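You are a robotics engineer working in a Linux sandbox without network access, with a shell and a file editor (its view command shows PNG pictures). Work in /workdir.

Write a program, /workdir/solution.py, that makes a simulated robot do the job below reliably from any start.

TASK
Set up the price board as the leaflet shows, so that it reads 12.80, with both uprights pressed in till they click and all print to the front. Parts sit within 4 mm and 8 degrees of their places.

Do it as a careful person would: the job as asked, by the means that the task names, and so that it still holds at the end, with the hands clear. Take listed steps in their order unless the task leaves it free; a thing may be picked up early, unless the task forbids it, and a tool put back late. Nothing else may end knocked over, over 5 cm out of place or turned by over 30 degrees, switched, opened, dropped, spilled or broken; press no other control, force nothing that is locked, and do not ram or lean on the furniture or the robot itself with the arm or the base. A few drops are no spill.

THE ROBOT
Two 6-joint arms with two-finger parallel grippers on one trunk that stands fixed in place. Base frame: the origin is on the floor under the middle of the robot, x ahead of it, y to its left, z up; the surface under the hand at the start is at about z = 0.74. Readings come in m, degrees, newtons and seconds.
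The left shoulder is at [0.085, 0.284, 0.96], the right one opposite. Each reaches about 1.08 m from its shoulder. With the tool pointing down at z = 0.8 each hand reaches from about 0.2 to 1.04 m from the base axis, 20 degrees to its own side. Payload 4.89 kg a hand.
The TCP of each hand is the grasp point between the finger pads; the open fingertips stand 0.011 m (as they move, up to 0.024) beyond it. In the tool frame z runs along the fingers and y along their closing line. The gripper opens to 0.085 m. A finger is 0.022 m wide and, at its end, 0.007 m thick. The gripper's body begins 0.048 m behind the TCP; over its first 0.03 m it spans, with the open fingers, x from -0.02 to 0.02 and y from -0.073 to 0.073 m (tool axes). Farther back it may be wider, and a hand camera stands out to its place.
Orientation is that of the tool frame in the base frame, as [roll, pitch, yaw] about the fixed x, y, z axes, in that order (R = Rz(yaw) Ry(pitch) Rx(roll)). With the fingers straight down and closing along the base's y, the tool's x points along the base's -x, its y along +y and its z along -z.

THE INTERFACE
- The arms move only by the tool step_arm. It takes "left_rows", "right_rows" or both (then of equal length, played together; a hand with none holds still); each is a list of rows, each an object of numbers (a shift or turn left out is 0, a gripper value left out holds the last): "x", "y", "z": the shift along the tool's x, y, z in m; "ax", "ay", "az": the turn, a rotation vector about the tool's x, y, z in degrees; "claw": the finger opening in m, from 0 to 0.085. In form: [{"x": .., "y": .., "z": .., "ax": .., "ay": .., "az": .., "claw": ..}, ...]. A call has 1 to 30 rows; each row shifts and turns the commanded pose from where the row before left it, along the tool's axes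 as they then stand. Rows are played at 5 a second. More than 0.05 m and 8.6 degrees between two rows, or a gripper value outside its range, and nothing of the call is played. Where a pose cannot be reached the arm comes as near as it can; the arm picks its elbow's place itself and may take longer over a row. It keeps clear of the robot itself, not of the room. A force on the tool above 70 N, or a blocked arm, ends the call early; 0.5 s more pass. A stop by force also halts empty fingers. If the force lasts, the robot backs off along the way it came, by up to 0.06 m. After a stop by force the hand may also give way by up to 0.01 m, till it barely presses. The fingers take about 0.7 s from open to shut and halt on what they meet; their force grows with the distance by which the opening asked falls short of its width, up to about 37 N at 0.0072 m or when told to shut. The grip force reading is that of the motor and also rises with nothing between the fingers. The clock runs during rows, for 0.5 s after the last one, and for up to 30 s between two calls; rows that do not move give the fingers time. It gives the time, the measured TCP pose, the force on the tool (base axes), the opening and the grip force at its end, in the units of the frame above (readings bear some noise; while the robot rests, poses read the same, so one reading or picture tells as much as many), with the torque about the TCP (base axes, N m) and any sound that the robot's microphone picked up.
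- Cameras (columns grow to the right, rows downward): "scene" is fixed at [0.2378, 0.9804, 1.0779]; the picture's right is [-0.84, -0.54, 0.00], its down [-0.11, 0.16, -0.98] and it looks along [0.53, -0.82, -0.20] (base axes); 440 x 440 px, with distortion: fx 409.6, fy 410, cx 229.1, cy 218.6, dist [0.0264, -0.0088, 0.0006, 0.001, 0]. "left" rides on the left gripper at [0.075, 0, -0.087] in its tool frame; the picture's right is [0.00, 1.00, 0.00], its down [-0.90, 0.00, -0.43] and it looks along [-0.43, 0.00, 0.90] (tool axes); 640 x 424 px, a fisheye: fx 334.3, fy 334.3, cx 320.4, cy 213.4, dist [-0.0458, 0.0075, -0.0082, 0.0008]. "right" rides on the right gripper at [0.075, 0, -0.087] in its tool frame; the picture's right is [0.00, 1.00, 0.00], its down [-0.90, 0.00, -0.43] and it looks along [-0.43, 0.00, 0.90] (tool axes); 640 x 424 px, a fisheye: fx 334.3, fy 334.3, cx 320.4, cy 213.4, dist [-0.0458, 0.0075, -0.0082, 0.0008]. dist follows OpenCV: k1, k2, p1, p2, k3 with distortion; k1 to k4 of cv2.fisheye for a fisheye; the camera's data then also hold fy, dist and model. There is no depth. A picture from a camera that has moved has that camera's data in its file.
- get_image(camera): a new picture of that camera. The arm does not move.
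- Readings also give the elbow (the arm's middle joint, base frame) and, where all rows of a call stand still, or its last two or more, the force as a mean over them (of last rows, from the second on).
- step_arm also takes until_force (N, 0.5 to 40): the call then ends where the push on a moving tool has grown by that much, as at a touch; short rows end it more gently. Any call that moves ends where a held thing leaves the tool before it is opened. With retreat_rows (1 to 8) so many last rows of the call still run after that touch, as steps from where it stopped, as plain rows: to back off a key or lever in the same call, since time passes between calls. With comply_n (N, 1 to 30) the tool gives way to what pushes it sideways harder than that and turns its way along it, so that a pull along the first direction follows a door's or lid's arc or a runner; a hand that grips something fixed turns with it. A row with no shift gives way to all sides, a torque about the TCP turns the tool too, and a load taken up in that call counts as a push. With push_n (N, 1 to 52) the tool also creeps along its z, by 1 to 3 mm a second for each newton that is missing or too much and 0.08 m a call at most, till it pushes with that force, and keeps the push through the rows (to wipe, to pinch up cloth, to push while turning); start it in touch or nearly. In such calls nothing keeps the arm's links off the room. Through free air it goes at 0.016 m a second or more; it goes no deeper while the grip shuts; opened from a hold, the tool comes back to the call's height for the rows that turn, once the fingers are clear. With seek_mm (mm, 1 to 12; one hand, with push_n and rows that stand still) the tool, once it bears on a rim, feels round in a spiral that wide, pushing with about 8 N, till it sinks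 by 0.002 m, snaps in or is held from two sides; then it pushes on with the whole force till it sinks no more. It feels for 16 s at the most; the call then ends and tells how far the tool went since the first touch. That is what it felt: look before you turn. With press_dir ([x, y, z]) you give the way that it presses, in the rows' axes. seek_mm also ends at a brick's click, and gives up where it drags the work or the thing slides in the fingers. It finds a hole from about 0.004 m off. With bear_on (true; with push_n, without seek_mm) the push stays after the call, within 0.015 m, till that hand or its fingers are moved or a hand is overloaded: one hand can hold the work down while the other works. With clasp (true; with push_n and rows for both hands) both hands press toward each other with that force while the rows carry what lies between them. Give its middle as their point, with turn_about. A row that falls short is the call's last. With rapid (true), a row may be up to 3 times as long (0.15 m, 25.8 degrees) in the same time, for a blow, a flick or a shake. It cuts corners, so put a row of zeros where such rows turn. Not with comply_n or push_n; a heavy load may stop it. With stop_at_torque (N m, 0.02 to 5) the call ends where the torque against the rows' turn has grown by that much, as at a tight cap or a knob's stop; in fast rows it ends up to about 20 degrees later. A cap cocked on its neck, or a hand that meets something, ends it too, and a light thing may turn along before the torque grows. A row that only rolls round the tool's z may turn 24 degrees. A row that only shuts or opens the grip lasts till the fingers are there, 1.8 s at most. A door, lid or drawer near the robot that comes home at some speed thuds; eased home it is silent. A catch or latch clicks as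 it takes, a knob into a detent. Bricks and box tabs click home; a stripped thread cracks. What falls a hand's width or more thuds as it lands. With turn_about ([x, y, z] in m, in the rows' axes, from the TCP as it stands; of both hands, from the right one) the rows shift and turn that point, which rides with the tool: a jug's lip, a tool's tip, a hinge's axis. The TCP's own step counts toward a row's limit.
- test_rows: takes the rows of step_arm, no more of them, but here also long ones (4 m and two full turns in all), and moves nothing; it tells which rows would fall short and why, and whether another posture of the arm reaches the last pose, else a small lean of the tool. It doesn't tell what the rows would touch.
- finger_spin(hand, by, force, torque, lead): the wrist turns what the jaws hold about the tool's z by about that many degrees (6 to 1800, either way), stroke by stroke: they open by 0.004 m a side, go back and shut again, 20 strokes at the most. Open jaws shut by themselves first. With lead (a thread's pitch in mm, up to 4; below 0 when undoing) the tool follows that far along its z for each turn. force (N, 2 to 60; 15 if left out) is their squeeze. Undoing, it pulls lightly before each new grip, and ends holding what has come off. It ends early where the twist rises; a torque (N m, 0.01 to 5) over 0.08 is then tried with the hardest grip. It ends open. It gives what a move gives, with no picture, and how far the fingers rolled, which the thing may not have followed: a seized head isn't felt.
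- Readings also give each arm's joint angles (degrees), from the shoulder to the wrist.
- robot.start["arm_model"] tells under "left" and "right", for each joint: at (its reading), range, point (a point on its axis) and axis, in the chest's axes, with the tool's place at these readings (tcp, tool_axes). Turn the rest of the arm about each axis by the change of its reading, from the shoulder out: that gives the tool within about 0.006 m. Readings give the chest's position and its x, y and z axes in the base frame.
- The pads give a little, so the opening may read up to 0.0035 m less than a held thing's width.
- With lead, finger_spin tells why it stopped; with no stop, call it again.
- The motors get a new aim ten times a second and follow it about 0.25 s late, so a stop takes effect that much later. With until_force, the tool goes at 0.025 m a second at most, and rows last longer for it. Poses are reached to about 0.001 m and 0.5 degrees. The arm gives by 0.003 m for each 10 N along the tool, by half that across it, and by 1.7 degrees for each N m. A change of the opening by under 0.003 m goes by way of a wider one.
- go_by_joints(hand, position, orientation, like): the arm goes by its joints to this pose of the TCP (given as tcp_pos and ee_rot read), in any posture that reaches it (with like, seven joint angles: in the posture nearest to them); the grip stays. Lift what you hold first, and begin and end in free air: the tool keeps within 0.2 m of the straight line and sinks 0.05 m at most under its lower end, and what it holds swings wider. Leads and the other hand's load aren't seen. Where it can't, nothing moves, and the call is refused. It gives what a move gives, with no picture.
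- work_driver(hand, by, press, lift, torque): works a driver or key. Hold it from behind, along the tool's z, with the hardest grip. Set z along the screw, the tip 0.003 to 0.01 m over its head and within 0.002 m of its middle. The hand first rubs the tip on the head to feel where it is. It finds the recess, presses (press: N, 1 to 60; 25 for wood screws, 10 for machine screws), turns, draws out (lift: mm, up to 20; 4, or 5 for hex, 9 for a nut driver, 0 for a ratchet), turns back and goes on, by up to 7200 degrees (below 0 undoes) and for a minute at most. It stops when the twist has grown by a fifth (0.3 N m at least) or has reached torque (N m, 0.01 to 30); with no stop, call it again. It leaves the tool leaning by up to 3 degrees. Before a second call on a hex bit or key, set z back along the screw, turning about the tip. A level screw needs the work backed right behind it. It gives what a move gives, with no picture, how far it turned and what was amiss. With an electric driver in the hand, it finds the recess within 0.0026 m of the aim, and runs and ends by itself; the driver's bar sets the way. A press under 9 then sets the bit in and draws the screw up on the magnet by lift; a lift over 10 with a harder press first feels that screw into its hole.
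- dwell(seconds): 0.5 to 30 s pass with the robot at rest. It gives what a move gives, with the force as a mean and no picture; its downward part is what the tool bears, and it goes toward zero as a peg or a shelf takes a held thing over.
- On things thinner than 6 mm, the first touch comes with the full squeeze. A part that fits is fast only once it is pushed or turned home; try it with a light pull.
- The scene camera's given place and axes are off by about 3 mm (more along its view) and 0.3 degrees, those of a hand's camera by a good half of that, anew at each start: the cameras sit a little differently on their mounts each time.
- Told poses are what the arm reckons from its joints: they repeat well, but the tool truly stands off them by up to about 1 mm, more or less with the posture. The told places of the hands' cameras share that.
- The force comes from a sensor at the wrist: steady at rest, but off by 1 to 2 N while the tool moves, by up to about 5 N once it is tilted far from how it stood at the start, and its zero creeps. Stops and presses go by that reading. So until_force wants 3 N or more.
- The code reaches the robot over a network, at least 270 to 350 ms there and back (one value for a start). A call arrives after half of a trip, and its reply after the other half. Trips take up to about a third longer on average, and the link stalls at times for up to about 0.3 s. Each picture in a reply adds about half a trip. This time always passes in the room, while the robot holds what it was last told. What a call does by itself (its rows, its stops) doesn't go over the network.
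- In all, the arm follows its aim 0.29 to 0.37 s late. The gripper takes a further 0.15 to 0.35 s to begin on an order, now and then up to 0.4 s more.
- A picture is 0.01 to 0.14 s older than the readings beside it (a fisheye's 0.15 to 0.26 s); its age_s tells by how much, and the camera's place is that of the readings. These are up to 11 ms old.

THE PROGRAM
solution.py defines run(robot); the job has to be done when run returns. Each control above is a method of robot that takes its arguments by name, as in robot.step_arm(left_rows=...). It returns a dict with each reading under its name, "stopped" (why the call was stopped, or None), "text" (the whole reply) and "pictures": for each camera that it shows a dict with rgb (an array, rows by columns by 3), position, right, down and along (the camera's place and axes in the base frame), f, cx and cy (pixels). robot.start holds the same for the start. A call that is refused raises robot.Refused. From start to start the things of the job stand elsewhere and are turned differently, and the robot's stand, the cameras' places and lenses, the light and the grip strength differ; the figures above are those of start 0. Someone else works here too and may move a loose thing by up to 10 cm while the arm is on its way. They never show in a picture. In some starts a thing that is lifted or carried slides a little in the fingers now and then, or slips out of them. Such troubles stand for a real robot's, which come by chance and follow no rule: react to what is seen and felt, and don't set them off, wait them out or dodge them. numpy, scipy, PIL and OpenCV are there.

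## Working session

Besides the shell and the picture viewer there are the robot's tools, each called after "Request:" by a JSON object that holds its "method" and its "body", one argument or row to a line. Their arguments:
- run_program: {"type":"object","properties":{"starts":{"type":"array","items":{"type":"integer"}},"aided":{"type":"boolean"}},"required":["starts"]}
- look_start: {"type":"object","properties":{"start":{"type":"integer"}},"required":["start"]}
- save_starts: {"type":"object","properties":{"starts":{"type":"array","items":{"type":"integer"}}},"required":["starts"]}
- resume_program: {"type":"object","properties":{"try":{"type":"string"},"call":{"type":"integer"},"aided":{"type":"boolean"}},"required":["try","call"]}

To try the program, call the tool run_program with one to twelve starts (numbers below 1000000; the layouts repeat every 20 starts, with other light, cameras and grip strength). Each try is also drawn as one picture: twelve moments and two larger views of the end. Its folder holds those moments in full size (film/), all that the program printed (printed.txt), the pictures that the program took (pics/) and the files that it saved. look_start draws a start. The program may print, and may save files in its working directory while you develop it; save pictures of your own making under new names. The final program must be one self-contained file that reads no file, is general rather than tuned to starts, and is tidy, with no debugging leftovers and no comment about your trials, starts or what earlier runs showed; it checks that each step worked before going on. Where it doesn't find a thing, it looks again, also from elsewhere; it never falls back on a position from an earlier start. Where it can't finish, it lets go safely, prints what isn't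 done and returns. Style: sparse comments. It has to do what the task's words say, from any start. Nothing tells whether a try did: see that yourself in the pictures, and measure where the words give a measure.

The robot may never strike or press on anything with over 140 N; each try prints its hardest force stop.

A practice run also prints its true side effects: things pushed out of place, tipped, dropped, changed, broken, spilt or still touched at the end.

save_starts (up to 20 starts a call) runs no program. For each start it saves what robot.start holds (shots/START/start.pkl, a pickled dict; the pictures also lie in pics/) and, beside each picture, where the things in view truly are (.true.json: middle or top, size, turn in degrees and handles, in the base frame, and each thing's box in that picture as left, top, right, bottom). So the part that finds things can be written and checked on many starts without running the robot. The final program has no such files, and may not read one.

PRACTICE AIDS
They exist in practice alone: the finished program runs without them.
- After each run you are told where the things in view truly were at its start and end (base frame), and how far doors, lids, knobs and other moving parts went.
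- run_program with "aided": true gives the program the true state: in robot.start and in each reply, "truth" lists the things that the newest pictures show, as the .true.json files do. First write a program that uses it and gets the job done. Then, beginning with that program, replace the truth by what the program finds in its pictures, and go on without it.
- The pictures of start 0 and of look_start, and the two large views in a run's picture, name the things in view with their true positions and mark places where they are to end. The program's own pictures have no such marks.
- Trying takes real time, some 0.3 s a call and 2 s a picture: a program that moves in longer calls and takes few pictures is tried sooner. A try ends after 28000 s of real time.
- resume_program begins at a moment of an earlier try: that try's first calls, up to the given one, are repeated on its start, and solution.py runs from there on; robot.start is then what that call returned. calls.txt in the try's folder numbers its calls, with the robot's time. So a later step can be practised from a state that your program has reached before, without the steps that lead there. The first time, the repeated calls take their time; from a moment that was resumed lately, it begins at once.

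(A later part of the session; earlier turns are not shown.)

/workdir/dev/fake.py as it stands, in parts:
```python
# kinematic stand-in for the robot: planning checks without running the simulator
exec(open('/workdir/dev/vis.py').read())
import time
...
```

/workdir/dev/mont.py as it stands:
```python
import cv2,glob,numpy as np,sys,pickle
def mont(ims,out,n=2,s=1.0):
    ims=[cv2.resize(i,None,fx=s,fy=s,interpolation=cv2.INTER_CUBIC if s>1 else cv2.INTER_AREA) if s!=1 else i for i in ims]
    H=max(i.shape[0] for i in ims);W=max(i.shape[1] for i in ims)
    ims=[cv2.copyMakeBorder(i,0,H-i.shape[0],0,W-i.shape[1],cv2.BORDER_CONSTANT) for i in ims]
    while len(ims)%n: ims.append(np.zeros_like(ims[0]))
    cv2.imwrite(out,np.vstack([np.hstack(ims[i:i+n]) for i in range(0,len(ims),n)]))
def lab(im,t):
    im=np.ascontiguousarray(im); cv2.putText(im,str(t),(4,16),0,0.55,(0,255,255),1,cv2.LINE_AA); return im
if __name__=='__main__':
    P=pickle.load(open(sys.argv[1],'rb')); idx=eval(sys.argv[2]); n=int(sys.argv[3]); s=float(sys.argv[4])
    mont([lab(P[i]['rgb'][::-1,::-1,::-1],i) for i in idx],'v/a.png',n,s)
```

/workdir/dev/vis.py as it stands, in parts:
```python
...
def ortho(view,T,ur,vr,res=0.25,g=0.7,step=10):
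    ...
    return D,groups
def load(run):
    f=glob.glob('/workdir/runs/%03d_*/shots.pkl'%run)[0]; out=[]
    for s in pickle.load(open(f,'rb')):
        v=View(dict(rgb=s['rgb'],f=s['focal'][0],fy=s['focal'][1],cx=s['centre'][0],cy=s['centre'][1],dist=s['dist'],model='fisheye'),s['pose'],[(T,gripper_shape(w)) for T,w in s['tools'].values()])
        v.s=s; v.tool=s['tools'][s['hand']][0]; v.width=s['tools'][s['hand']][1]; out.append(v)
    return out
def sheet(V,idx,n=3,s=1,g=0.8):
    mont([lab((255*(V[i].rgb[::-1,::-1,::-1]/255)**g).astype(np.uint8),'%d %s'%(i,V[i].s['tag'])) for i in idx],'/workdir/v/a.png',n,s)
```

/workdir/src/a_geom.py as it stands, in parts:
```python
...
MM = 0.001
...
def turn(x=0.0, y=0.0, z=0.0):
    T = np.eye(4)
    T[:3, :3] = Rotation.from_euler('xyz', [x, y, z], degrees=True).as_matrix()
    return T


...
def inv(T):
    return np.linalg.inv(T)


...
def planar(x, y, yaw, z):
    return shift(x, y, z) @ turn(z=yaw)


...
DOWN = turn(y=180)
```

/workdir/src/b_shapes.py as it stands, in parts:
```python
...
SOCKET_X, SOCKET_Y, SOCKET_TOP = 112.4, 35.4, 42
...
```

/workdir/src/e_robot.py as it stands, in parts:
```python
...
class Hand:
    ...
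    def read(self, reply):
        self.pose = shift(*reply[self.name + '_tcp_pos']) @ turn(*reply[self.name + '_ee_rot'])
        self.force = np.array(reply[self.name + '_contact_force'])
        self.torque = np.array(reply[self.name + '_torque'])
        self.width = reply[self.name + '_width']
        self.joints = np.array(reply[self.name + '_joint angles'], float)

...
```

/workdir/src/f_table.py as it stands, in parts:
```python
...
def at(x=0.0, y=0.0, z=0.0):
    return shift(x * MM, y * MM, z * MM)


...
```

Request:
{"method": "run_program", "body": {
  "starts": [0,1,3,4,5,9]
}}

```text
start 0: the program ran to its end; ended at 411 s after 237 calls; force stops 0; side effects: sign name is still touched; picture: runs/008_start0/film.png
truly, at the start (base frame, m): price board base middle [0.795, -0.011, 0.764], turned 158.0 degrees; figure one tile middle [0.584, 0.272, 0.783], turned -90.0 degrees; figure two tile middle [0.674, 0.338, 0.783], turned -90.0 degrees; figure eight tile middle [0.583, 0.404, 0.783], turned -90.0 degrees; figure zero tile middle [0.673, 0.404, 0.783], turned -90.0 degrees; unit tile middle [0.764, 0.272, 0.783], turned -90.0 degrees; name panel middle [0.73, -0.275, 0.785], turned -90.0 degrees; offer panel middle [0.655, -0.275, 0.768], turned -90.0 degrees; top rail middle [0.592, -0.275, 0.759], turned -90.0 degrees; star flash middle [0.763, 0.338, 0.795], turned -90.0 degrees; grooved upright middle [0.807, -0.225, 0.85], turned -90.0 degrees; grooved upright middle [0.807, -0.325, 0.85], turned -90.0 degrees; figure seven tile middle [0.584, 0.338, 0.783], turned -90.0 degrees; figure four tile middle [0.674, 0.272, 0.783], turned -90.0 degrees; figure rack middle [0.694, 0.338, 0.752], turned -90.0 degrees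; frame rack middle [0.7, -0.275, 0.757], turned -90.0 degrees
truly, at the end (base frame, m): price board base middle [0.654, 0.046, 0.764], turned -92.0 degrees; figure one tile middle [0.617, 0.146, 0.789], turned -92.0 degrees; figure two tile middle [0.616, 0.1, 0.789], turned -92.0 degrees; figure eight tile middle [0.614, 0.043, 0.789], turned -92.0 degrees; figure zero tile middle [0.612, -0.002, 0.789], turned -92.0 degrees; unit tile middle [0.611, -0.05, 0.789], turned -91.0 degrees; name panel middle [0.73, -0.275, 0.817], turned -90.0 degrees; offer panel middle [0.655, -0.275, 0.768], turned -90.0 degrees; top rail middle [0.592, -0.275, 0.759], turned -90.0 degrees; star flash middle [0.762, 0.338, 0.795], turned -90.0 degrees; grooved upright middle [0.685, -0.067, 0.856], turned -92.0 degrees; grooved upright middle [0.799, 0.167, 0.768], turned -85.0 degrees; frame rack middle [0.7, -0.275, 0.757], turned -90.0 degrees; figure four tile middle [0.673, 0.272, 0.783], turned -90.0 degrees; figure seven tile middle [0.582, 0.338, 0.783], turned -90.0 degrees; figure rack middle [0.692, 0.338, 0.752], turned -90.0 degrees
(job) @ at(z=depth + 14) @ inv(part.offset))
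    ~~~~~~~~~~~~^^^^^^^^^^^^^^^^^^^^^^^^^^^^^^^^^^^^^^^^^^^^^^^^^^^^^^^^^^^^
  File "solution.py", line 931, in travel
    raise Trouble(f'no clear way for the {hand.name} hand')
<run_path>.Trouble: no clear way for the right hand

start 1: the program ran to its end; ended at 549 s after 270 calls; force stops 0; side effects: none; picture: runs/008_start1/film.png
truly, at the start (base frame, m): price board base middle [0.765, -0.013, 0.764], turned -28.0 degrees; figure one tile middle [0.636, 0.238, 0.783], turned -98.0 degrees; figure two tile middle [0.734, 0.291, 0.783], turned -98.0 degrees; figure eight tile middle [0.654, 0.369, 0.783], turned -98.0 degrees; figure zero tile middle [0.743, 0.357, 0.783], turned -98.0 degrees; unit tile middle [0.814, 0.214, 0.783], turned -98.0 degrees; name panel middle [0.819, -0.327, 0.785], turned -83.0 degrees; offer panel middle [0.744, -0.336, 0.768], turned -83.0 degrees; top rail middle [0.682, -0.343, 0.759], turned -83.0 degrees; star flash middle [0.823, 0.279, 0.795], turned -98.0 degrees; grooved upright middle [0.889, -0.268, 0.85], turned -83.0 degrees; grooved upright middle [0.901, -0.367, 0.85], turned -83.0 degrees; figure seven tile middle [0.645, 0.303, 0.783], turned -98.0 degrees; figure four tile middle [0.725, 0.226, 0.783], turned -98.0 degrees; figure rack middle [0.754, 0.289, 0.752], turned -98.0 degrees; frame rack middle [0.789, -0.33, 0.757], turned -83.0 degrees
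truly, at the end (base frame, m): price board base middle [0.642, -0.01, 0.764], turned -89.0 degrees; figure one tile middle [0.6, 0.087, 0.789], turned -89.0 degrees; figure two tile middle [0.601, 0.042, 0.789], turned -89.0 degrees; figure eight tile middle [0.602, -0.014, 0.789], turned -89.0 degrees; figure zero tile middle [0.603, -0.061, 0.789], turned -89.0 degrees; unit tile middle [0.604, -0.109, 0.789], turned -89.0 degrees; name panel middle [0.677, -0.01, 0.861], turned -89.0 degrees; offer panel middle [0.677, -0.009, 0.918], turned -89.0 degrees; top rail middle [0.677, -0.01, 0.951], turned -88.0 degrees; star flash middle [0.679, -0.009, 0.99], turned -88.0 degrees; grooved upright middle [0.679, -0.121, 0.856], turned -89.0 degrees; grooved upright middle [0.674, 0.103, 0.856], turned -89.0 degrees; figure seven tile middle [0.644, 0.303, 0.783], turned -98.0 degrees; figure four tile middle [0.724, 0.226, 0.783], turned -98.0 degrees; figure rack middle [0.753, 0.289, 0.752], turned -98.0 degrees
  1.1] [ 0.12 -0.06  0.01]
     at [-0.42  0.13 -1.47 -0.08  0.35  0.03] [-0.2 -1.1  2.1] [0.12 0.   0.02]
  sight base 0.67/74 top rail 0.70/105 star 0.66/23 [ 0.61 -1.11  0.26 -0.67  0.05  1.47] sd [0.76 1.07 0.54 0.57 0.43 1.16]
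  ends [ 0.14  0.36 -1.2  -0.75  0.4   1.61]

start 3: the program ran to its end; ended at 386 s after 197 calls; force stops 0; side effects: sign name is still touched; picture: runs/008_start3/film.png
truly, at the start (base frame, m): price board base middle [0.837, 0.035, 0.764], turned -140.0 degrees; figure one tile middle [0.688, 0.255, 0.783], turned -85.0 degrees; figure two tile middle [0.772, 0.328, 0.783], turned -85.0 degrees; figure eight tile middle [0.677, 0.386, 0.783], turned -85.0 degrees; figure zero tile middle [0.767, 0.394, 0.783], turned -85.0 degrees; unit tile middle [0.867, 0.27, 0.783], turned -85.0 degrees; name panel middle [0.851, -0.285, 0.785], turned -82.0 degrees; offer panel middle [0.777, -0.295, 0.768], turned -82.0 degrees; top rail middle [0.714, -0.304, 0.759], turned -82.0 degrees; star flash middle [0.861, 0.335, 0.795], turned -85.0 degrees; grooved upright middle [0.92, -0.225, 0.85], turned -82.0 degrees; grooved upright middle [0.934, -0.324, 0.85], turned -82.0 degrees; figure seven tile middle [0.683, 0.32, 0.783], turned -85.0 degrees; figure four tile middle [0.778, 0.262, 0.783], turned -85.0 degrees; figure rack middle [0.792, 0.33, 0.752], turned -85.0 degrees
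truly, at the end (base frame, m): price board base middle [0.693, 0.037, 0.764], turned -91.0 degrees; figure one tile middle [0.655, 0.136, 0.789], turned -91.0 degrees; figure two tile middle [0.654, 0.09, 0.789], turned -92.0 degrees; figure eight tile middle [0.652, 0.034, 0.789], turned -91.0 degrees; figure zero tile middle [0.652, -0.012, 0.789], turned -92.0 degrees; unit tile middle [0.65, -0.06, 0.789], turned -91.0 degrees; name panel middle [0.85, -0.285, 0.817], turned -82.0 degrees; offer panel middle [0.777, -0.295, 0.768], turned -82.0 degrees; top rail middle [0.714, -0.304, 0.759], turned -82.0 degrees; star flash middle [0.862, 0.335, 0.795], turned -85.0 degrees; grooved upright middle [0.725, -0.076, 0.857], turned -91.0 degrees; grooved upright middle [0.731, 0.148, 0.856], turned -92.0 degrees; frame rack middle [0.821, -0.289, 0.757], turned -82.0 degrees; figure seven tile middle [0.682, 0.32, 0.783], turned -85.0 degrees; figure four tile middle [0.777, 0.262, 0.783], turned -85.0 degrees; figure rack middle [0.792, 0.33, 0.752], turned -85.0 degrees
(job) @ at(z=depth + 14) @ inv(part.offset))
    ~~~~~~~~~~~~^^^^^^^^^^^^^^^^^^^^^^^^^^^^^^^^^^^^^^^^^^^^^^^^^^^^^^^^^^^^
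  File "solution.py", line 931, in travel
    raise Trouble(f'no clear way for the {hand.name} hand')
<run_path>.Trouble: no clear way for the right hand

start 4: the program ran to its end; ended at 438 s after 231 calls; force stops 0; side effects: none; picture: runs/008_start4/film.png
truly, at the start (base frame, m): price board base middle [0.935, 0.018, 0.764], turned 169.0 degrees; figure one tile middle [0.561, 0.273, 0.783], turned -90.0 degrees; figure two tile middle [0.651, 0.339, 0.783], turned -90.0 degrees; figure eight tile middle [0.561, 0.405, 0.783], turned -90.0 degrees; figure zero tile middle [0.651, 0.405, 0.783], turned -90.0 degrees; unit tile middle [0.741, 0.273, 0.783], turned -90.0 degrees; name panel middle [0.748, -0.261, 0.785], turned -101.0 degrees; offer panel middle [0.674, -0.247, 0.768], turned -101.0 degrees; top rail middle [0.612, -0.235, 0.759], turned -101.0 degrees; star flash middle [0.74, 0.339, 0.795], turned -90.0 degrees; grooved upright middle [0.833, -0.226, 0.85], turned -101.0 degrees; grooved upright middle [0.814, -0.324, 0.85], turned -101.0 degrees; figure seven tile middle [0.561, 0.339, 0.783], turned -90.0 degrees; figure four tile middle [0.651, 0.273, 0.783], turned -90.0 degrees; figure rack middle [0.671, 0.339, 0.752], turned -90.0 degrees; frame rack middle [0.718, -0.255, 0.757], turned -101.0 degrees
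truly, at the end (base frame, m): price board base middle [0.642, 0.063, 0.764], turned -90.0 degrees; figure one tile middle [0.603, 0.161, 0.789], turned -91.0 degrees; figure two tile middle [0.603, 0.115, 0.789], turned -91.0 degrees; figure eight tile middle [0.602, 0.06, 0.789], turned -91.0 degrees; figure zero tile middle [0.602, 0.014, 0.789], turned -91.0 degrees; unit tile middle [0.602, -0.035, 0.789], turned -91.0 degrees; name panel middle [0.734, -0.258, 0.791], turned -101.0 degrees; offer panel middle [0.674, -0.247, 0.768], turned -101.0 degrees; top rail middle [0.612, -0.235, 0.759], turned -101.0 degrees; star flash middle [0.741, 0.339, 0.795], turned -90.0 degrees; grooved upright middle [0.677, -0.049, 0.856], turned -91.0 degrees; grooved upright middle [0.678, 0.175, 0.856], turned -90.0 degrees; frame rack middle [0.718, -0.255, 0.757], turned -101.0 degrees; figure four tile middle [0.651, 0.273, 0.783], turned -90.0 degrees; figure seven tile middle [0.561, 0.339, 0.783], turned -90.0 degrees; figure rack middle [0.671, 0.339, 0.752], turned -90.0 degrees
elf.seat(job) @ at(z=z) for z in (0, depth + 30)])
    ~~~~~~~~~^^^^^^^^^^^^^^^^^^^^^^^^^^^^^^^^^^^^^^^^^^^^^^^^^^^^^^^^^^
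  File "solution.py", line 1226, in take
    raise Trouble(f'the {part.name} could not be taken')
<run_path>.Trouble: the offer panel could not be taken

start 5: the program ran to its end; ended at 560 s after 285 calls; force stops 0; side effects: sign star is still touched; picture: runs/008_start5/film.png
truly, at the start (base frame, m): price board base middle [0.611, 0.126, 0.764], turned -177.0 degrees; figure one tile middle [0.526, 0.276, 0.783], turned -94.0 degrees; figure two tile middle [0.621, 0.335, 0.783], turned -94.0 degrees; figure eight tile middle [0.536, 0.408, 0.783], turned -94.0 degrees; figure zero tile middle [0.626, 0.401, 0.783], turned -94.0 degrees; unit tile middle [0.705, 0.263, 0.783], turned -94.0 degrees; name panel middle [0.682, -0.276, 0.785], turned -92.0 degrees; offer panel middle [0.607, -0.273, 0.768], turned -92.0 degrees; top rail middle [0.544, -0.271, 0.759], turned -92.0 degrees; star flash middle [0.71, 0.328, 0.795], turned -94.0 degrees; grooved upright middle [0.761, -0.23, 0.85], turned -92.0 degrees; grooved upright middle [0.757, -0.329, 0.85], turned -92.0 degrees; frame rack middle [0.652, -0.275, 0.757], turned -92.0 degrees; figure seven tile middle [0.531, 0.342, 0.783], turned -94.0 degrees; figure four tile middle [0.616, 0.269, 0.783], turned -94.0 degrees; figure rack middle [0.641, 0.334, 0.752], turned -94.0 degrees
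truly, at the end (base frame, m): price board base middle [0.637, 0.042, 0.764], turned -91.0 degrees; figure one tile middle [0.599, 0.141, 0.789], turned -91.0 degrees; figure two tile middle [0.598, 0.095, 0.789], turned -91.0 degrees; figure eight tile middle [0.597, 0.039, 0.789], turned -91.0 degrees; figure zero tile middle [0.595, -0.007, 0.789], turned -92.0 degrees; unit tile middle [0.594, -0.055, 0.789], turned -92.0 degrees; name panel middle [0.672, 0.04, 0.861], turned -91.0 degrees; offer panel middle [0.671, 0.041, 0.918], turned -91.0 degrees; top rail middle [0.666, 0.042, 0.955], turned -94.0 degrees; star flash middle [0.711, 0.329, 0.827], turned -94.0 degrees; grooved upright middle [0.669, -0.071, 0.856], turned -92.0 degrees; grooved upright middle [0.674, 0.153, 0.856], turned -92.0 degrees; figure rack middle [0.641, 0.334, 0.752], turned -94.0 degrees; figure four tile middle [0.616, 0.269, 0.783], turned -94.0 degrees; figure seven tile middle [0.531, 0.342, 0.783], turned -94.0 degrees; price board leaflet middle [0.969, 0.334, 0.873], turned -74.0 degrees
t(job) @ at(z=depth + 14) @ inv(part.offset))
    ~~~~~~~~~~~~^^^^^^^^^^^^^^^^^^^^^^^^^^^^^^^^^^^^^^^^^^^^^^^^^^^^^^^^^^^^
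  File "solution.py", line 931, in travel
    raise Trouble(f'no clear way for the {hand.name} hand')
<run_path>.Trouble: no clear way for the left hand

start 9: the program ran to its end; ended at 329 s after 171 calls; force stops 0; side effects: none; picture: runs/008_start9/film.png
truly, at the start (base frame, m): price board base middle [0.739, 0.023, 0.764], turned 150.0 degrees; figure one tile middle [0.605, 0.261, 0.783], turned -89.0 degrees; figure two tile middle [0.694, 0.329, 0.783], turned -89.0 degrees; figure eight tile middle [0.603, 0.393, 0.783], turned -89.0 degrees; figure zero tile middle [0.693, 0.395, 0.783], turned -89.0 degrees; unit tile middle [0.785, 0.265, 0.783], turned -89.0 degrees; name panel middle [0.764, -0.269, 0.785], turned -89.0 degrees; offer panel middle [0.689, -0.27, 0.768], turned -89.0 degrees; top rail middle [0.626, -0.271, 0.759], turned -89.0 degrees; star flash middle [0.784, 0.331, 0.795], turned -89.0 degrees; grooved upright middle [0.84, -0.218, 0.85], turned -89.0 degrees; grooved upright middle [0.841, -0.318, 0.85], turned -89.0 degrees; figure seven tile middle [0.604, 0.327, 0.783], turned -89.0 degrees; figure four tile middle [0.695, 0.263, 0.783], turned -89.0 degrees; figure rack middle [0.714, 0.33, 0.752], turned -89.0 degrees; frame rack middle [0.734, -0.269, 0.757], turned -89.0 degrees
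truly, at the end (base frame, m): price board base middle [0.653, 0.044, 0.764], turned -92.0 degrees; figure one tile middle [0.616, 0.143, 0.789], turned -91.0 degrees; figure two tile middle [0.615, 0.097, 0.789], turned -92.0 degrees; figure eight tile middle [0.613, 0.041, 0.789], turned -92.0 degrees; figure zero tile middle [0.612, -0.005, 0.789], turned -92.0 degrees; unit tile middle [0.611, -0.053, 0.789], turned -92.0 degrees; name panel middle [0.764, -0.269, 0.785], turned -89.0 degrees; offer panel middle [0.689, -0.27, 0.768], turned -89.0 degrees; top rail middle [0.626, -0.271, 0.759], turned -89.0 degrees; star flash middle [0.782, 0.331, 0.795], turned -89.0 degrees; grooved upright middle [0.685, -0.069, 0.856], turned -91.0 degrees; grooved upright middle [0.757, -0.037, 0.757], turned 91.0 degrees; figure four tile middle [0.694, 0.263, 0.783], turned -89.0 degrees; figure seven tile middle [0.603, 0.328, 0.783], turned -89.0 degrees; frame rack middle [0.734, -0.269, 0.757], turned -89.0 degrees; figure rack middle [0.713, 0.33, 0.752], turned -89.0 degrees
 1.0, 982.0, 0.0]]
LOST upright [0.74 0.   0.87]
Traceback (most recent call last):
  File "solution.py", line 1382, in run
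    f.fit_part(job)
    ~~~~~~~~~~^^^^^
  File "solution.py", line 1324, in fit_part
    raise Trouble('upright lost')
<run_path>.Trouble: upright lost
```

```bash
cd /workdir; for s in 0 1 3 4 5 9; do echo "== $s"; grep -E '^!!|LOST|RETRY|missed|Trouble' runs/008_start$s/printed.txt | cut -c1-230; done
```

```text
== 0
!! 268.6 hover upright heard: snap [[658.0, 53.0, 888.0, 85.1], [686.0, -67.0, 867.0, 20.0]]
RETRY upright
!! 273.0 hover upright heard: pop [[658.0, 53.0, 888.0, 85.1], [686.0, -66.0, 893.0, 20.0]]
!! 284.2 hover upright heard: snap [[690.0, 64.0, 900.0, 85.1], [685.0, -67.0, 867.0, 20.0]]
RETRY upright
!! 288.6 hover upright heard: pop [[690.0, 64.0, 900.0, 85.1], [685.0, -67.0, 893.0, 20.0]]
!! 300.3 hover upright heard: snap [[612.0, 69.0, 901.0, 85.1], [685.0, -67.0, 867.0, 20.0]]
RETRY upright
RETRY upright
RETRY upright
    raise Trouble(f'no clear way for the {hand.name} hand')
<run_path>.Trouble: no clear way for the right hand
== 1
!! 271.1 hover upright heard: snap [[644.0, -1.0, 886.0, 85.3], [679.0, -121.0, 867.0, 20.1]]
!! 315.9 hover upright heard: snap [[641.0, 223.0, 884.0, 85.3], [674.0, 103.0, 867.0, 20.1]]
RETRY upright
!! 320.3 hover upright heard: pop [[641.0, 223.0, 884.0, 85.3], [673.0, 104.0, 893.0, 20.1]]
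!! 332.1 hover upright heard: snap [[672.0, 235.0, 897.0, 85.3], [673.0, 103.0, 867.0, 20.1]]
== 3
!! 265.1 hover upright heard: snap [[700.0, 44.0, 886.0, 85.3], [725.0, -76.0, 866.0, 20.0]]
RETRY upright
!! 269.6 hover upright heard: pop [[700.0, 44.0, 886.0, 85.3], [724.0, -76.0, 893.0, 20.0]]
!! 281.5 hover upright heard: snap [[732.0, 56.0, 898.0, 85.3], [724.0, -76.0, 866.0, 20.0]]
RETRY upright
!! 286.0 hover upright heard: pop [[732.0, 56.0, 898.0, 85.3], [724.0, -76.0, 893.0, 20.0]]
!! 298.2 hover upright heard: snap [[654.0, 60.0, 899.0, 85.3], [723.0, -76.0, 866.0, 20.0]]
RETRY upright
!! 302.6 hover upright heard: pop [[654.0, 60.0, 900.0, 85.3], [724.0, -75.0, 891.0, 20.0]]
!! 345.0 hover upright heard: snap [[706.0, 269.0, 887.0, 85.3], [730.0, 148.0, 866.0, 20.0]]
    raise Trouble(f'no clear way for the {hand.name} hand')
<run_path>.Trouble: no clear way for the right hand
== 4
!! 283.5 hover upright heard: snap [[647.0, 71.0, 886.0, 85.3], [675.0, -48.0, 868.0, 20.0]]
RETRY upright
!! 287.5 hover upright heard: pop [[647.0, 71.0, 886.0, 85.3], [674.0, -49.0, 905.0, 20.0]]
!! 295.9 hover upright heard: snap [[679.0, 84.0, 898.0, 85.3], [674.0, -48.0, 868.0, 20.0]]
!! 336.3 hover upright heard: snap [[648.0, 296.0, 884.0, 85.3], [677.0, 175.0, 867.0, 20.0]]
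RETRY upright
!! 340.5 hover upright heard: pop [[648.0, 296.0, 884.0, 85.3], [676.0, 176.0, 893.0, 20.0]]
!! 351.5 hover upright heard: snap [[680.0, 308.0, 898.0, 85.3], [676.0, 176.0, 866.0, 20.0]]
!! 384.4 take name panel stopped in row 8 (right hand): the held thing left the tool [[534.0, 92.0, 1037.0, 85.3], [748.0, -260.0, 1083.0, 0.0]]
LOST name panel [ 0.75 -0.26  1.02]
 413.4 r missed     p [ 673.9 -245.3  802.3] e [ 1.3  0.6 -0. ] [-0.1 -0.2  0.1] F [0.2 0.3 1.3] T [-0.04  0.03  0.  ] w 27.5 stopped in row 1 (right hand): the force on the tool changed by as much as was asked; the commanded pose
 421.1 r missed     p [ 673.9 -245.5  802. ] e [0.7 0.9 0.1] [-0.3 -0.2 -0. ] F [-0.8  0.5  0.5] T [-0.03 -0.14 -0.01] w 27.5 stopped in row 1 (right hand): the force on the tool changed by as much as was asked; the commanded pose
 428.8 r missed     p [ 674.5 -245.6  801.7] e [1.1 0.8 0. ] [-0.3 -0.3 -0.1] F [-0.5  0.7  1.2] T [-0.03 -0.06  0.01] w 27.5 stopped in row 1 (right hand): the force on the tool changed by as much as was asked; the commanded pose
 436.4 r missed     p [ 674.9 -245.5  800.9] e [1.4 0.2 0. ] [-0.1 -0.7  0.1] F [-0.5  0.4  2.2] T [-0.05 -0.03 -0.02] w 27.5 stopped in row 1 (right hand): the force on the tool changed by as much as was asked; the commanded pose
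    raise Trouble(f'the {part.name} could not be taken')
<run_path>.Trouble: the offer panel could not be taken
== 5
!! 313.9 hover upright heard: snap [[640.0, 52.0, 885.0, 85.3], [669.0, -70.0, 866.0, 20.0]]
!! 360.0 hover upright heard: snap [[644.0, 278.0, 887.0, 85.3], [674.0, 154.0, 867.0, 20.0]]
RETRY top rail
RETRY top rail
RETRY top rail
    raise Trouble(f'no clear way for the {hand.name} hand')
<run_path>.Trouble: no clear way for the left hand
== 9
!! 267.1 hover upright heard: snap [[657.0, 52.0, 887.0, 85.3], [685.0, -69.0, 866.0, 20.0]]
RETRY upright
!! 271.5 hover upright heard: pop [[657.0, 52.0, 887.0, 85.3], [684.0, -68.0, 892.0, 20.0]]
!! 283.1 hover upright heard: snap [[689.0, 63.0, 898.0, 85.3], [685.0, -69.0, 866.0, 20.0]]
!! 315.3 take upright stopped in row 13 (right hand): the held thing left the tool [[662.0, 277.0, 883.0, 85.3], [741.0, 1.0, 982.0, 0.0]]
LOST upright [0.74 0.   0.87]
    raise Trouble('upright lost')
<run_path>.Trouble: upright lost
```

```bash
cd /workdir; grep -A28 'take upright' runs/008_start0/printed.txt | grep -v '^take' | cut -c1-170 | head -62; echo; grep -A24 'take top rail' runs/008_start5/printed.txt | cut -c1-170;  grep -A10 'take top rail' runs/008_start1/printed.txt | cut -c1-170
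```

```text
 253.2 r gripped    p [ 807.5 -225.9  861.4] e [-0.2  0.3 -0.1] [0.3 0.1 0.2] F [-1.  -0.8 -0.8] T [ 0.12 -0.14  0.08] w 20.0 
 255.4 r drawn      p [ 807.1 -225.8  900.8] e [-0.6  0.4 -0.7] [0.3 0.1 0.2] F [-0.9 -1.2 -2.6] T [ 0.14 -0.19  0.09] w 20.0 
  sight base 0.95/161 upright 0.98/65 [-0.11 -0.1   2.63  0.12  0.15 -0.17] sd [0.6  0.56 0.57 0.28 0.17 0.56]
  sight base 0.93/157 upright 0.98/65 [ 0.14  0.02 -0.34 -0.03 -0.04 -0.31] sd [0.6  0.56 0.59 0.27 0.18 0.55]
     at [-0.38 -0.1  31.36  0.01  0.08  0.03] [-0.8 -1.1 -2. ] [ 0.13 -0.11  0.12]
!! 268.6 hover upright heard: snap [[658.0, 53.0, 888.0, 85.1], [686.0, -67.0, 867.0, 20.0]]
     at [-0.25  0.2   2.96  0.21  0.16 -0.  ] [-1.2 -0.8 -1. ] [ 0.12 -0.31  0.07]
     on [-0.39  0.75  2.96  0.61  0.24 -0.04] [-1.2 -4.6 20.4] [-0.17 -0.11  0.12]
RETRY upright
!! 273.0 hover upright heard: pop [[658.0, 53.0, 888.0, 85.1], [686.0, -66.0, 893.0, 20.0]]
  sight base 0.89/131 upright 1.00/54 [ 0.07 -0.79  0.15 -0.23 -0.1   0.04] sd [0.58 0.54 0.58 0.23 0.17 0.67]
  sight base 0.91/140 upright 0.98/52 [ 0.13  0.03  0.04 -0.1   0.01  0.01] sd [0.57 0.56 0.58 0.27 0.17 0.67]
     at [ 0.57  1.17 31.03  0.58 -0.13  0.07] [-1.1 -0.9 -2.1] [ 0.11 -0.17  0.09]
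!! 284.2 hover upright heard: snap [[690.0, 64.0, 900.0, 85.1], [685.0, -67.0, 867.0, 20.0]]
     at [-0.08  0.98  3.13  0.57  0.17 -0.07] [-1.4 -0.8 -0.3] [ 0.   -0.32  0.01]
     on [-0.39  2.    3.04  1.27  0.4  -0.28] [-2.4 -2.7 20.7] [-0.23 -0.04  0.09]
RETRY upright
!! 288.6 hover upright heard: pop [[690.0, 64.0, 900.0, 85.1], [685.0, -67.0, 893.0, 20.0]]
  sight base 0.87/149 upright 0.97/59 [ 0.5  -1.13 -0.35 -0.76 -0.23 -0.04] sd [0.57 0.57 0.6  0.32 0.17 0.58]
  sight base 0.88/153 upright 0.97/59 [-0.21 -0.46 -0.1  -0.36  0.09  0.18] sd [0.57 0.57 0.59 0.32 0.17 0.58]
     at [ 0.78 -0.19 31.05  0.04 -0.    0.1 ] [-0.9 -1.  -2.1] [ 0.1  -0.13  0.08]
!! 300.3 hover upright heard: snap [[612.0, 69.0, 901.0, 85.1], [685.0, -67.0, 867.0, 20.0]]
     at [-0.06  0.45  2.55  0.34 -0.08  0.04] [-1.3 -1.  -0.7] [ 0.09 -0.21  0.1 ]
     on [-0.19  1.75  2.38  1.24  0.    0.  ] [-2.4 -3.  19.1] [-0.08 -0.06  0.12]
  sight base 0.85/145 upright 1.00/84 [-0.01 -1.43  0.   -1.33 -0.04  0.38] sd [0.6  0.7  3.   0.22 0.13 0.83]
  ends [-0.02  0.07  2.46  0.04 -0.06  0.28]
 326.7 r gripped    p [ 807.9 -325.7  861.6] e [ 0.8 -0.5  0. ] [ 0.2 -0.4  0.4] F [-1.8 -0.9 -0.8] T [ 0.11 -0.24  0.08] w 20.0 
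 328.9 r drawn      p [ 807.7 -325.6  901.2] e [ 0.6 -0.4 -0.4] [ 0.2 -0.4  0.4] F [-1.2 -1.1 -2.4] T [ 0.14 -0.21  0.07] w 20.0 
  sight base 0.73/113 upright 0.36/24 [ 2.31  1.28  0.    0.26 -0.4   0.18] sd [0.64 0.68 4.   0.47 0.23 0.64]
  sight base 0.75/120 upright 0.43/29 [-0.19  2.83 -1.96  0.48 -0.09  0.15] sd [0.64 0.64 0.8  0.41 0.22 0.64]
  sight base 0.79/124 upright 0.43/29 [ 0.58  1.64 -0.49  0.17 -0.07  0.23] sd [0.64 0.63 0.93 0.49 0.23 0.62]
     at [ 0.25 -0.07 35.07  0.22 -0.   -0.35] [-1.1 -5.  47.4] [-0.36  0.2   0.17]
     at [-0.3  -0.76 29.72 -0.37  0.17 -0.12] [-1.1 -1.3 -2.2] [ 0.16 -0.18  0.12]
     on [ 0.46 -1.56 24.63 -0.48 -0.06  0.29] [-0.5 -0.7 -0.6] [ 0.09 -0.18  0.06]
     on [ 0.52 -1.57 24.64 -0.38 -0.14  0.22] [-0.6 -1.4 -0.1] [ 0.15 -0.27  0.12]
RETRY upright
  sight base 0.83/117 upright 0.45/25 [-3.79  2.03  1.99  0.52  0.62 -0.08] sd [0.64 0.65 0.8  0.42 0.23 0.7 ]
  sight base 0.77/108 upright 0.56/30 [ 0.03  0.23  0.58 -0.32 -0.01 -0.08] sd [0.64 0.64 0.8  0.43 0.24 0.7 ]
     at [-0.86 -1.31 31.33 -0.23  0.25  0.16] [-1.1 -1.3 -2. ] [ 0.15 -0.17  0.12]
     at [-0.8  -0.94 27.43 -0.13  0.17  0.09] [-0.8 -1.1  0.3] [ 0.14 -0.16  0.1 ]
     on [-0.88 -1.06 27.47  0.17  0.16  0.1 ] [-0.8 -0.9 -0.1] [ 0.07 -0.15  0.07]
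RETRY upright
  sight base 0.77/113 upright 0.43/27 [ 0.12 -0.29 -2.61 -0.4  -0.09  0.1 ] sd [0.65 0.66 0.82 0.44 0.23 0.68]
  sight base 0.81/117 upright 0.38/24 [ 2.88  0.98 -3.62  0.1  -0.16  0.02] sd [0.67 0.71 1.   0.48 0.24 0.68]
  sight base 0.84/118 upright 0.43/29 [-2.28 -4.24 -3.44 -0.88  0.2  -0.16] sd [0.64 0.64 1.03 0.39 0.22 0.69]
     at [-0.25  0.45 30.33  0.26  0.15  0.1 ] [-1.  -1.  -1.7] [ 0.14 -0.13  0.1 ]
     at [-0.53  0.59 18.33  0.26  0.15  0.1 ] [-0.6 -0.8 -0.2] [ 0.12 -0.11  0.08]
     on [-0.49  0.39 18.22  0.16  0.23  0.06] [-0.7 -1.2  0.2] [ 0.17 -0.15  0.13]
RETRY upright
  sight base 0.82/123 upright 0.31/30 [-2.72  0.13  1.06 -1.65  0.9   0.47] sd [0.71 0.77 0.68 0.59 0.18 1.35]
  ends [-3.17  0.51 40.55 -1.9   0.83  0.47]
 409.3 r gripped    p [ 730.6 -274.9  815.6] e [-0.6  0.2 -0.2] [ 0.1  0.3 -0.1] F [-0.6 -0.3  0.3] T [ 0.07 -0.07  0.03] w 3.9 
 411.2 r drawn      p [ 730.7 -274.7  847.7] e [-0.5  0.4 -0.1] [ 0.1  0.3 -0.1] F [-0.6 -0.3 -1.4] T [ 0.07 -0.09  0.  ] w 3.9 

take top rail [ 1.23 -0.6  -0.04 -0.   -0.   -0.1 ]
 486.3 r gripped    p [ 544.9 -270.   775.6] e [-0.1  0.1 -0.5] [0.  0.1 0. ] F [-0.3  0.5 -0.1] T [-0.08 -0.03  0.01] w 24.0 
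 488.4 r drawn      p [ 544.8 -269.8  807.7] e [-0.2  0.3 -0.4] [0.  0.1 0. ] F [-0.2 -0.6 -1.3] T [ 0.09 -0.04  0.  ] w 24.0 
  sight base 0.73/69 upright 0.92/24 upright 1.00/30 top rail 0.91/96 [ 1.07  0.53 -0.11 -0.02 -0.1   0.11] sd [0.6  0.49 0.49 0.42 0.13 0.17]
     at [-0.42 -0.16 19.38 -0.23  0.12 -0.22] [ 0.3 -0.3 -0.2] [0.04 0.05 0.03]
     at [ 0.83  0.37  7.21  0.07 -0.98  0.09] [0.  0.2 0.8] [-0.23  0.06  0.02]
     on [ 0.74  0.37  7.21  0.27 -0.98  0.09] [-0.2 -0.3  1.1] [0.   0.   0.02]
RETRY top rail
  sight base 0.78/93 upright 0.92/22 upright 0.92/22 top rail 0.88/86 [ 0.8   0.22 -0.36  0.16 -3.28 -0.15] sd [0.57 0.48 0.5  0.42 0.13 0.17]
  sight base 0.75/85 upright 0.96/23 upright 0.96/24 top rail 0.90/93 [-0.3  -0.   -0.42 -0.02  0.01 -0.02] sd [0.56 0.48 0.49 0.42 0.13 0.17]
     at [ 0.72  0.34 19.02  0.05 -0.    0.24] [-0.2 -0.1 -1.1] [ 0.01 -0.05  0.02]
     at [ 0.94  0.61  7.01 -0.15 -0.61 -0.14] [ 0.4 -1.   0.8] [-0.05 -0.05  0.01]
     on [ 0.94  0.76  7.02 -0.05 -0.61 -0.15] [-0.1 -1.2  0.8] [0.04 0.   0.01]
RETRY top rail
  sight base 0.78/94 upright 0.88/22 upright 1.00/23 top rail 0.46/51 [ 0.65 -0.11 -2.81 -0.07 -0.87  0.14] sd [0.61 0.5  0.48 0.61 0.18 0.17]
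     at [ 0.55  0.17 19.54  0.09 -0.05 -0.27] [ 0.  -0.7 -0.4] [0.09 0.   0.01]
     at [ 0.94  0.33  4.54  0.09 -0.35 -0.27] [-0.2 -0.2  0.9] [-0.15 -0.03  0.01]
     on [ 1.05  0.44  4.45  0.28 -0.55 -0.18] [-0.6 -0.3  0.7] [ 0.06 -0.01  0.  ]
RETRY top rail
  sight base 0.69/74 upright 0.81/21 upright 0.90/27 top rail 0.14/21 [ 0.   -1.93 -1.87  0.82 -1.25 -1.5 ] sd [2.   0.88 0.66 1.87 0.41 0.18]
  ends [-0.58 -3.08 25.79  0.69 -2.1  -2.52]
take star [ 0.43  0.38  0.23 -0.02 -0.01 -0.07]
 558.0 l gripped    p [710.2 329.  822.7] e [-0.3  1.7  0.6] [ 0.1 -0.1  0.1] F [0.6 0.6 1.1] T [-0.08  0.15  0.02] w 2.7 
 560.0 l drawn      p [710.2 329.2 854.8] e [-0.3  1.9  0.7] [ 0.1 -0.1  0.1] F [ 0.2 -0.2 -0.2] T [0.02 0.06 0.  ] w 2.7 
Traceback (most recent call last):
take top rail [ 1.56 -0.52 -0.1   0.   -0.   -0.03]
 479.7 r gripped    p [ 681.9 -341.7  776. ] e [-1.5  1.3 -0.5] [ 0.1 -0.2 -0.1] F [-1.3  0.5 -0.3] T [-0.32 -0.18  0.02] w 24.1 
 481.7 r drawn      p [ 681.3 -341.7  807.5] e [-2.1  1.3 -1. ] [ 0.  -0.2 -0.2] F [-0.5  0.4 -1.5] T [-0.08 -0.02  0.  ] w 24.1 
  sight base 0.68/73 upright 0.96/25 upright 0.77/23 top rail 0.89/93 [ 1.69  0.38 -0.08 -0.05  0.12  0.26] sd [0.6  0.49 0.47 0.42 0.13 0.17]
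     at [-0.43 -0.04 18.79 -0.07 -0.12  0.29] [-0.2  1.1 -1. ] [-0.18 -0.02  0.02]
     at [ 0.1   0.43 -0.92  0.04  0.18 -0.31] [0.1 0.8 0.9] [-0.14  0.01 -0.04]
  sight base 0.69/70 upright 0.95/21 upright 0.75/18 top rail 0.73/105 [-0.1  -0.28 -0.91  0.13 -0.08 -0.23] sd [0.64 0.59 0.52 0.48 0.14 0.15]
  ends [ 1.1   0.43 -1.61  0.18  0.09  0.4 ]
take star [-0.82  0.33  0.4  -0.01 -0.01 -0.09]
 520.0 l gripped    p [822.6 281.5 821.5] e [0.9 1.6 0.1] [ 0.3 -0.1  0.2] F [-0.1 -1.2  0.9] T [ 0.14 -0.02  0.02] w 2.7 
 521.9 l drawn      p [822.6 281.5 853.8] e [0.9 1.6 0.4] [ 0.3 -0.1  0.2] F [-0.4 -0.7 -0.1] T [ 0.1  -0.06  0.01] w 2.7 
```

```bash
cd /workdir; python3 - <<'E'
s=open('dev/vis.py').read()
s=s.replace("def load(run):\n    f=glob.glob('/workdir/runs/%03d_*/shots.pkl'%run)[0]","def load(run,start='*'):\n    f=glob.glob('/workdir/runs/%03d_start%s/shots.pkl'%(run,start))[0]")
s+='''def tags(V): print(' '.join('%d%s:%s'%(i,v.s['hand'][0],v.s['tag'].replace(' ','_')) for i,v in enumerate(V) if i==0 or v.s['tag']!=V[i-1].s['tag']))
'''
open('dev/vis.py','w').write(s)
E
cat > /tmp/b.py <<'E'
exec(open('/workdir/dev/vis.py').read())
V=load(8,0); tags(V)
i=[k for k,v in enumerate(V) if v.s['tag']=='hover upright']; print(i)
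k=[a for a in i if V[a-1].s['tag']=='take upright']
sheet(V,[k[0],k[0]+1,k[1],k[1]+1],2,1)
E
python3 /tmp/b.py
```

```text
0l: 11l:take_unit_tile 12l:hover_unit_tile 16l:done_unit_tile 18l:take_tile_0 19l:hover_tile_0 21l:done_tile_0 23l:take_tile_8 24l:hover_tile_8 28l:done_tile_8 30l:take_tile_2 31l:hover_tile_2 33l:done_tile_2 35l:take_tile_1 36l:hover_tile_1 40l:done_tile_1 42r:take_upright 43l:hover_upright 55l:done_upright 57r:take_upright 58l:hover_upright 74l:done_upright 76r:take_name_panel
[43, 44, 45, 46, 47, 48, 49, 50, 51, 52, 53, 54, 58, 59, 60, 61, 62, 63, 64, 65, 66, 67, 68, 69, 70, 71, 72, 73]
```

View /workdir/v/a.png

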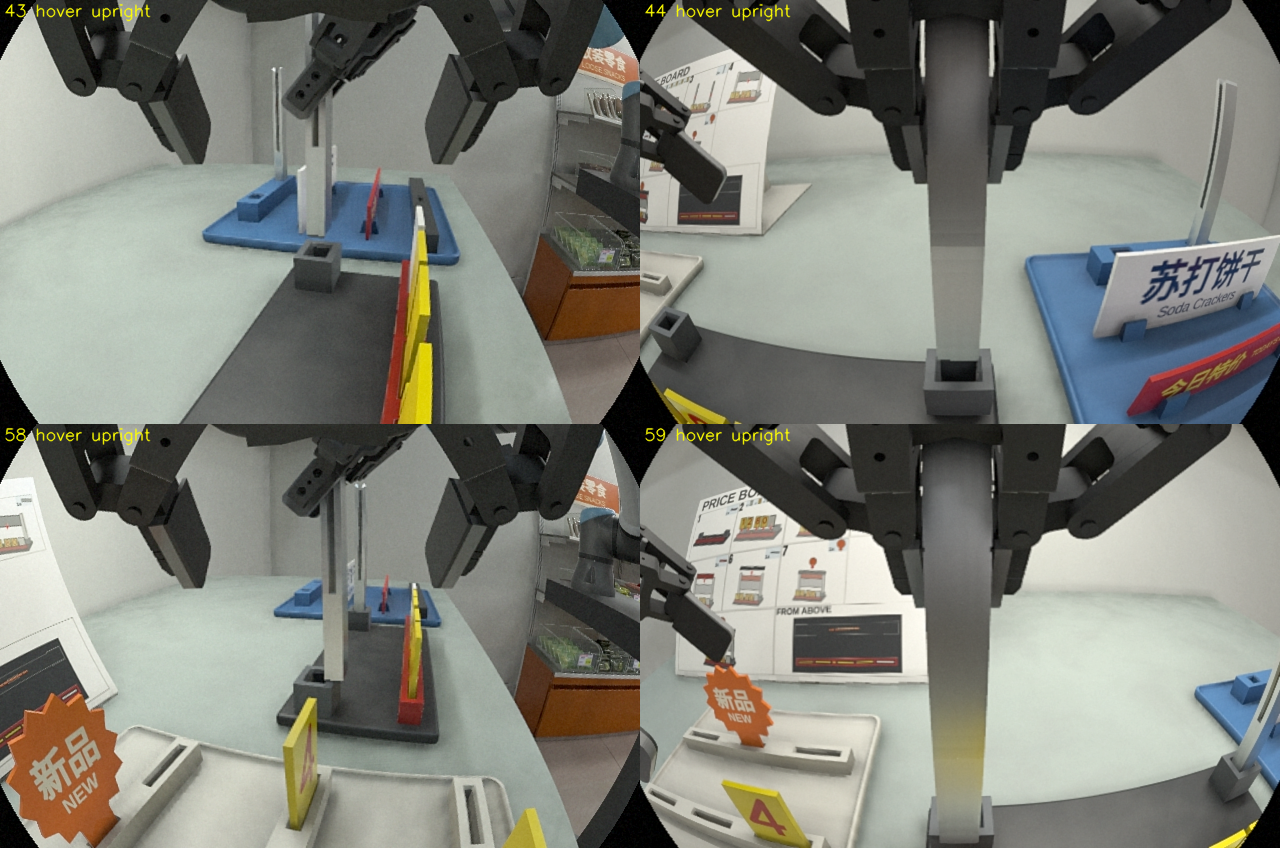

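```bash
cd /workdir; cat > /tmp/b.py <<'E'
exec(open('/workdir/dev/vis.py').read())
V=load(8,0)
for i in (43,58,60,62): print(i,V[i].s['t'],V[i].s['tools']['right'][0][:3,3]/MM)
v=V[44]; U=v.tool@inv(at(z=110)@turn(z=90)@DOWN@turn(y=-40))
a=ortho(v,U@at(0,-7,0)@turn(x=90),(-20,20),(-15,85),0.2)
b=ortho(V[43],U@at(-10,0,0)@turn(z=-90)@turn(x=90),(-20,20),(-15,85),0.2)
V=load(8,5); tags(V)
k=[k for k,v in enumerate(V) if v.s['tag']=='hover top rail'][0]
B=planar(0.637,0.042,-91.3,0.74)
c=ortho(V[k],B@at(0,SOCKET_Y-10,0)@turn(x=90),(-135,-85),(170,270),0.2)
d=ortho(V[k],B@at(0,SOCKET_Y-10,0)@turn(x=90),(85,135),(170,270),0.2)
cv2.imwrite('v/b.png',np.hstack([a,b,c,d]))
sheet(V,[k,k+1,k+2,k+3],2)
cv2.imwrite('v/a.png',np.vstack([cv2.imread('v/a.png'),np.pad(cv2.imread('v/b.png'),((0,0),(0,380),(0,0)))]))
E
python3 /tmp/b.py; cat runs/008_start0/calls.txt | sed -n '168,186p'
```

```text
43 259.1 [685.  -66.3 907. ]
58 334.1 [690.6 157.7 926.9]
60 336.7 [691.5 157.7 913.7]
62 339.2 [689.4 157.7 910.6]
0l: 15l:take_unit_tile 16l:hover_unit_tile 20l:done_unit_tile 22l:take_tile_0 23l:hover_tile_0 25l:done_tile_0 27l:take_tile_8 28l:hover_tile_8 32l:done_tile_8 34l:take_tile_2 35l:hover_tile_2 39l:done_tile_2 41l:take_tile_1 42l:hover_tile_1 46l:done_tile_1 48r:take_upright 49l:hover_upright 51l:done_upright 53r:take_upright 54l:hover_upright 58l:done_upright 60r:take_name_panel 63l:hover_name_panel 65l:done_name_panel 67r:take_offer_panel 70l:hover_offer_panel 72l:done_offer_panel 74r:take_top_rail 75l:hover_top_rail 83l:done_top_rail 85l:take_star
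168 297.7 s step_arm
169 300.3 s step_arm
170 302.4 s step_arm
171 304.0 s step_arm
172 306.1 s step_arm
173 308.5 s step_arm
174 308.8 s get_image
175 309.3 s get_image
176 313.4 s step_arm
177 315.8 s step_arm
178 319.4 s step_arm
179 319.6 s get_image
180 321.2 s step_arm
181 325.0 s step_arm
182 326.7 s step_arm
183 328.9 s step_arm
184 334.1 s step_arm
185 334.4 s get_image
186 334.9 s get_image
```

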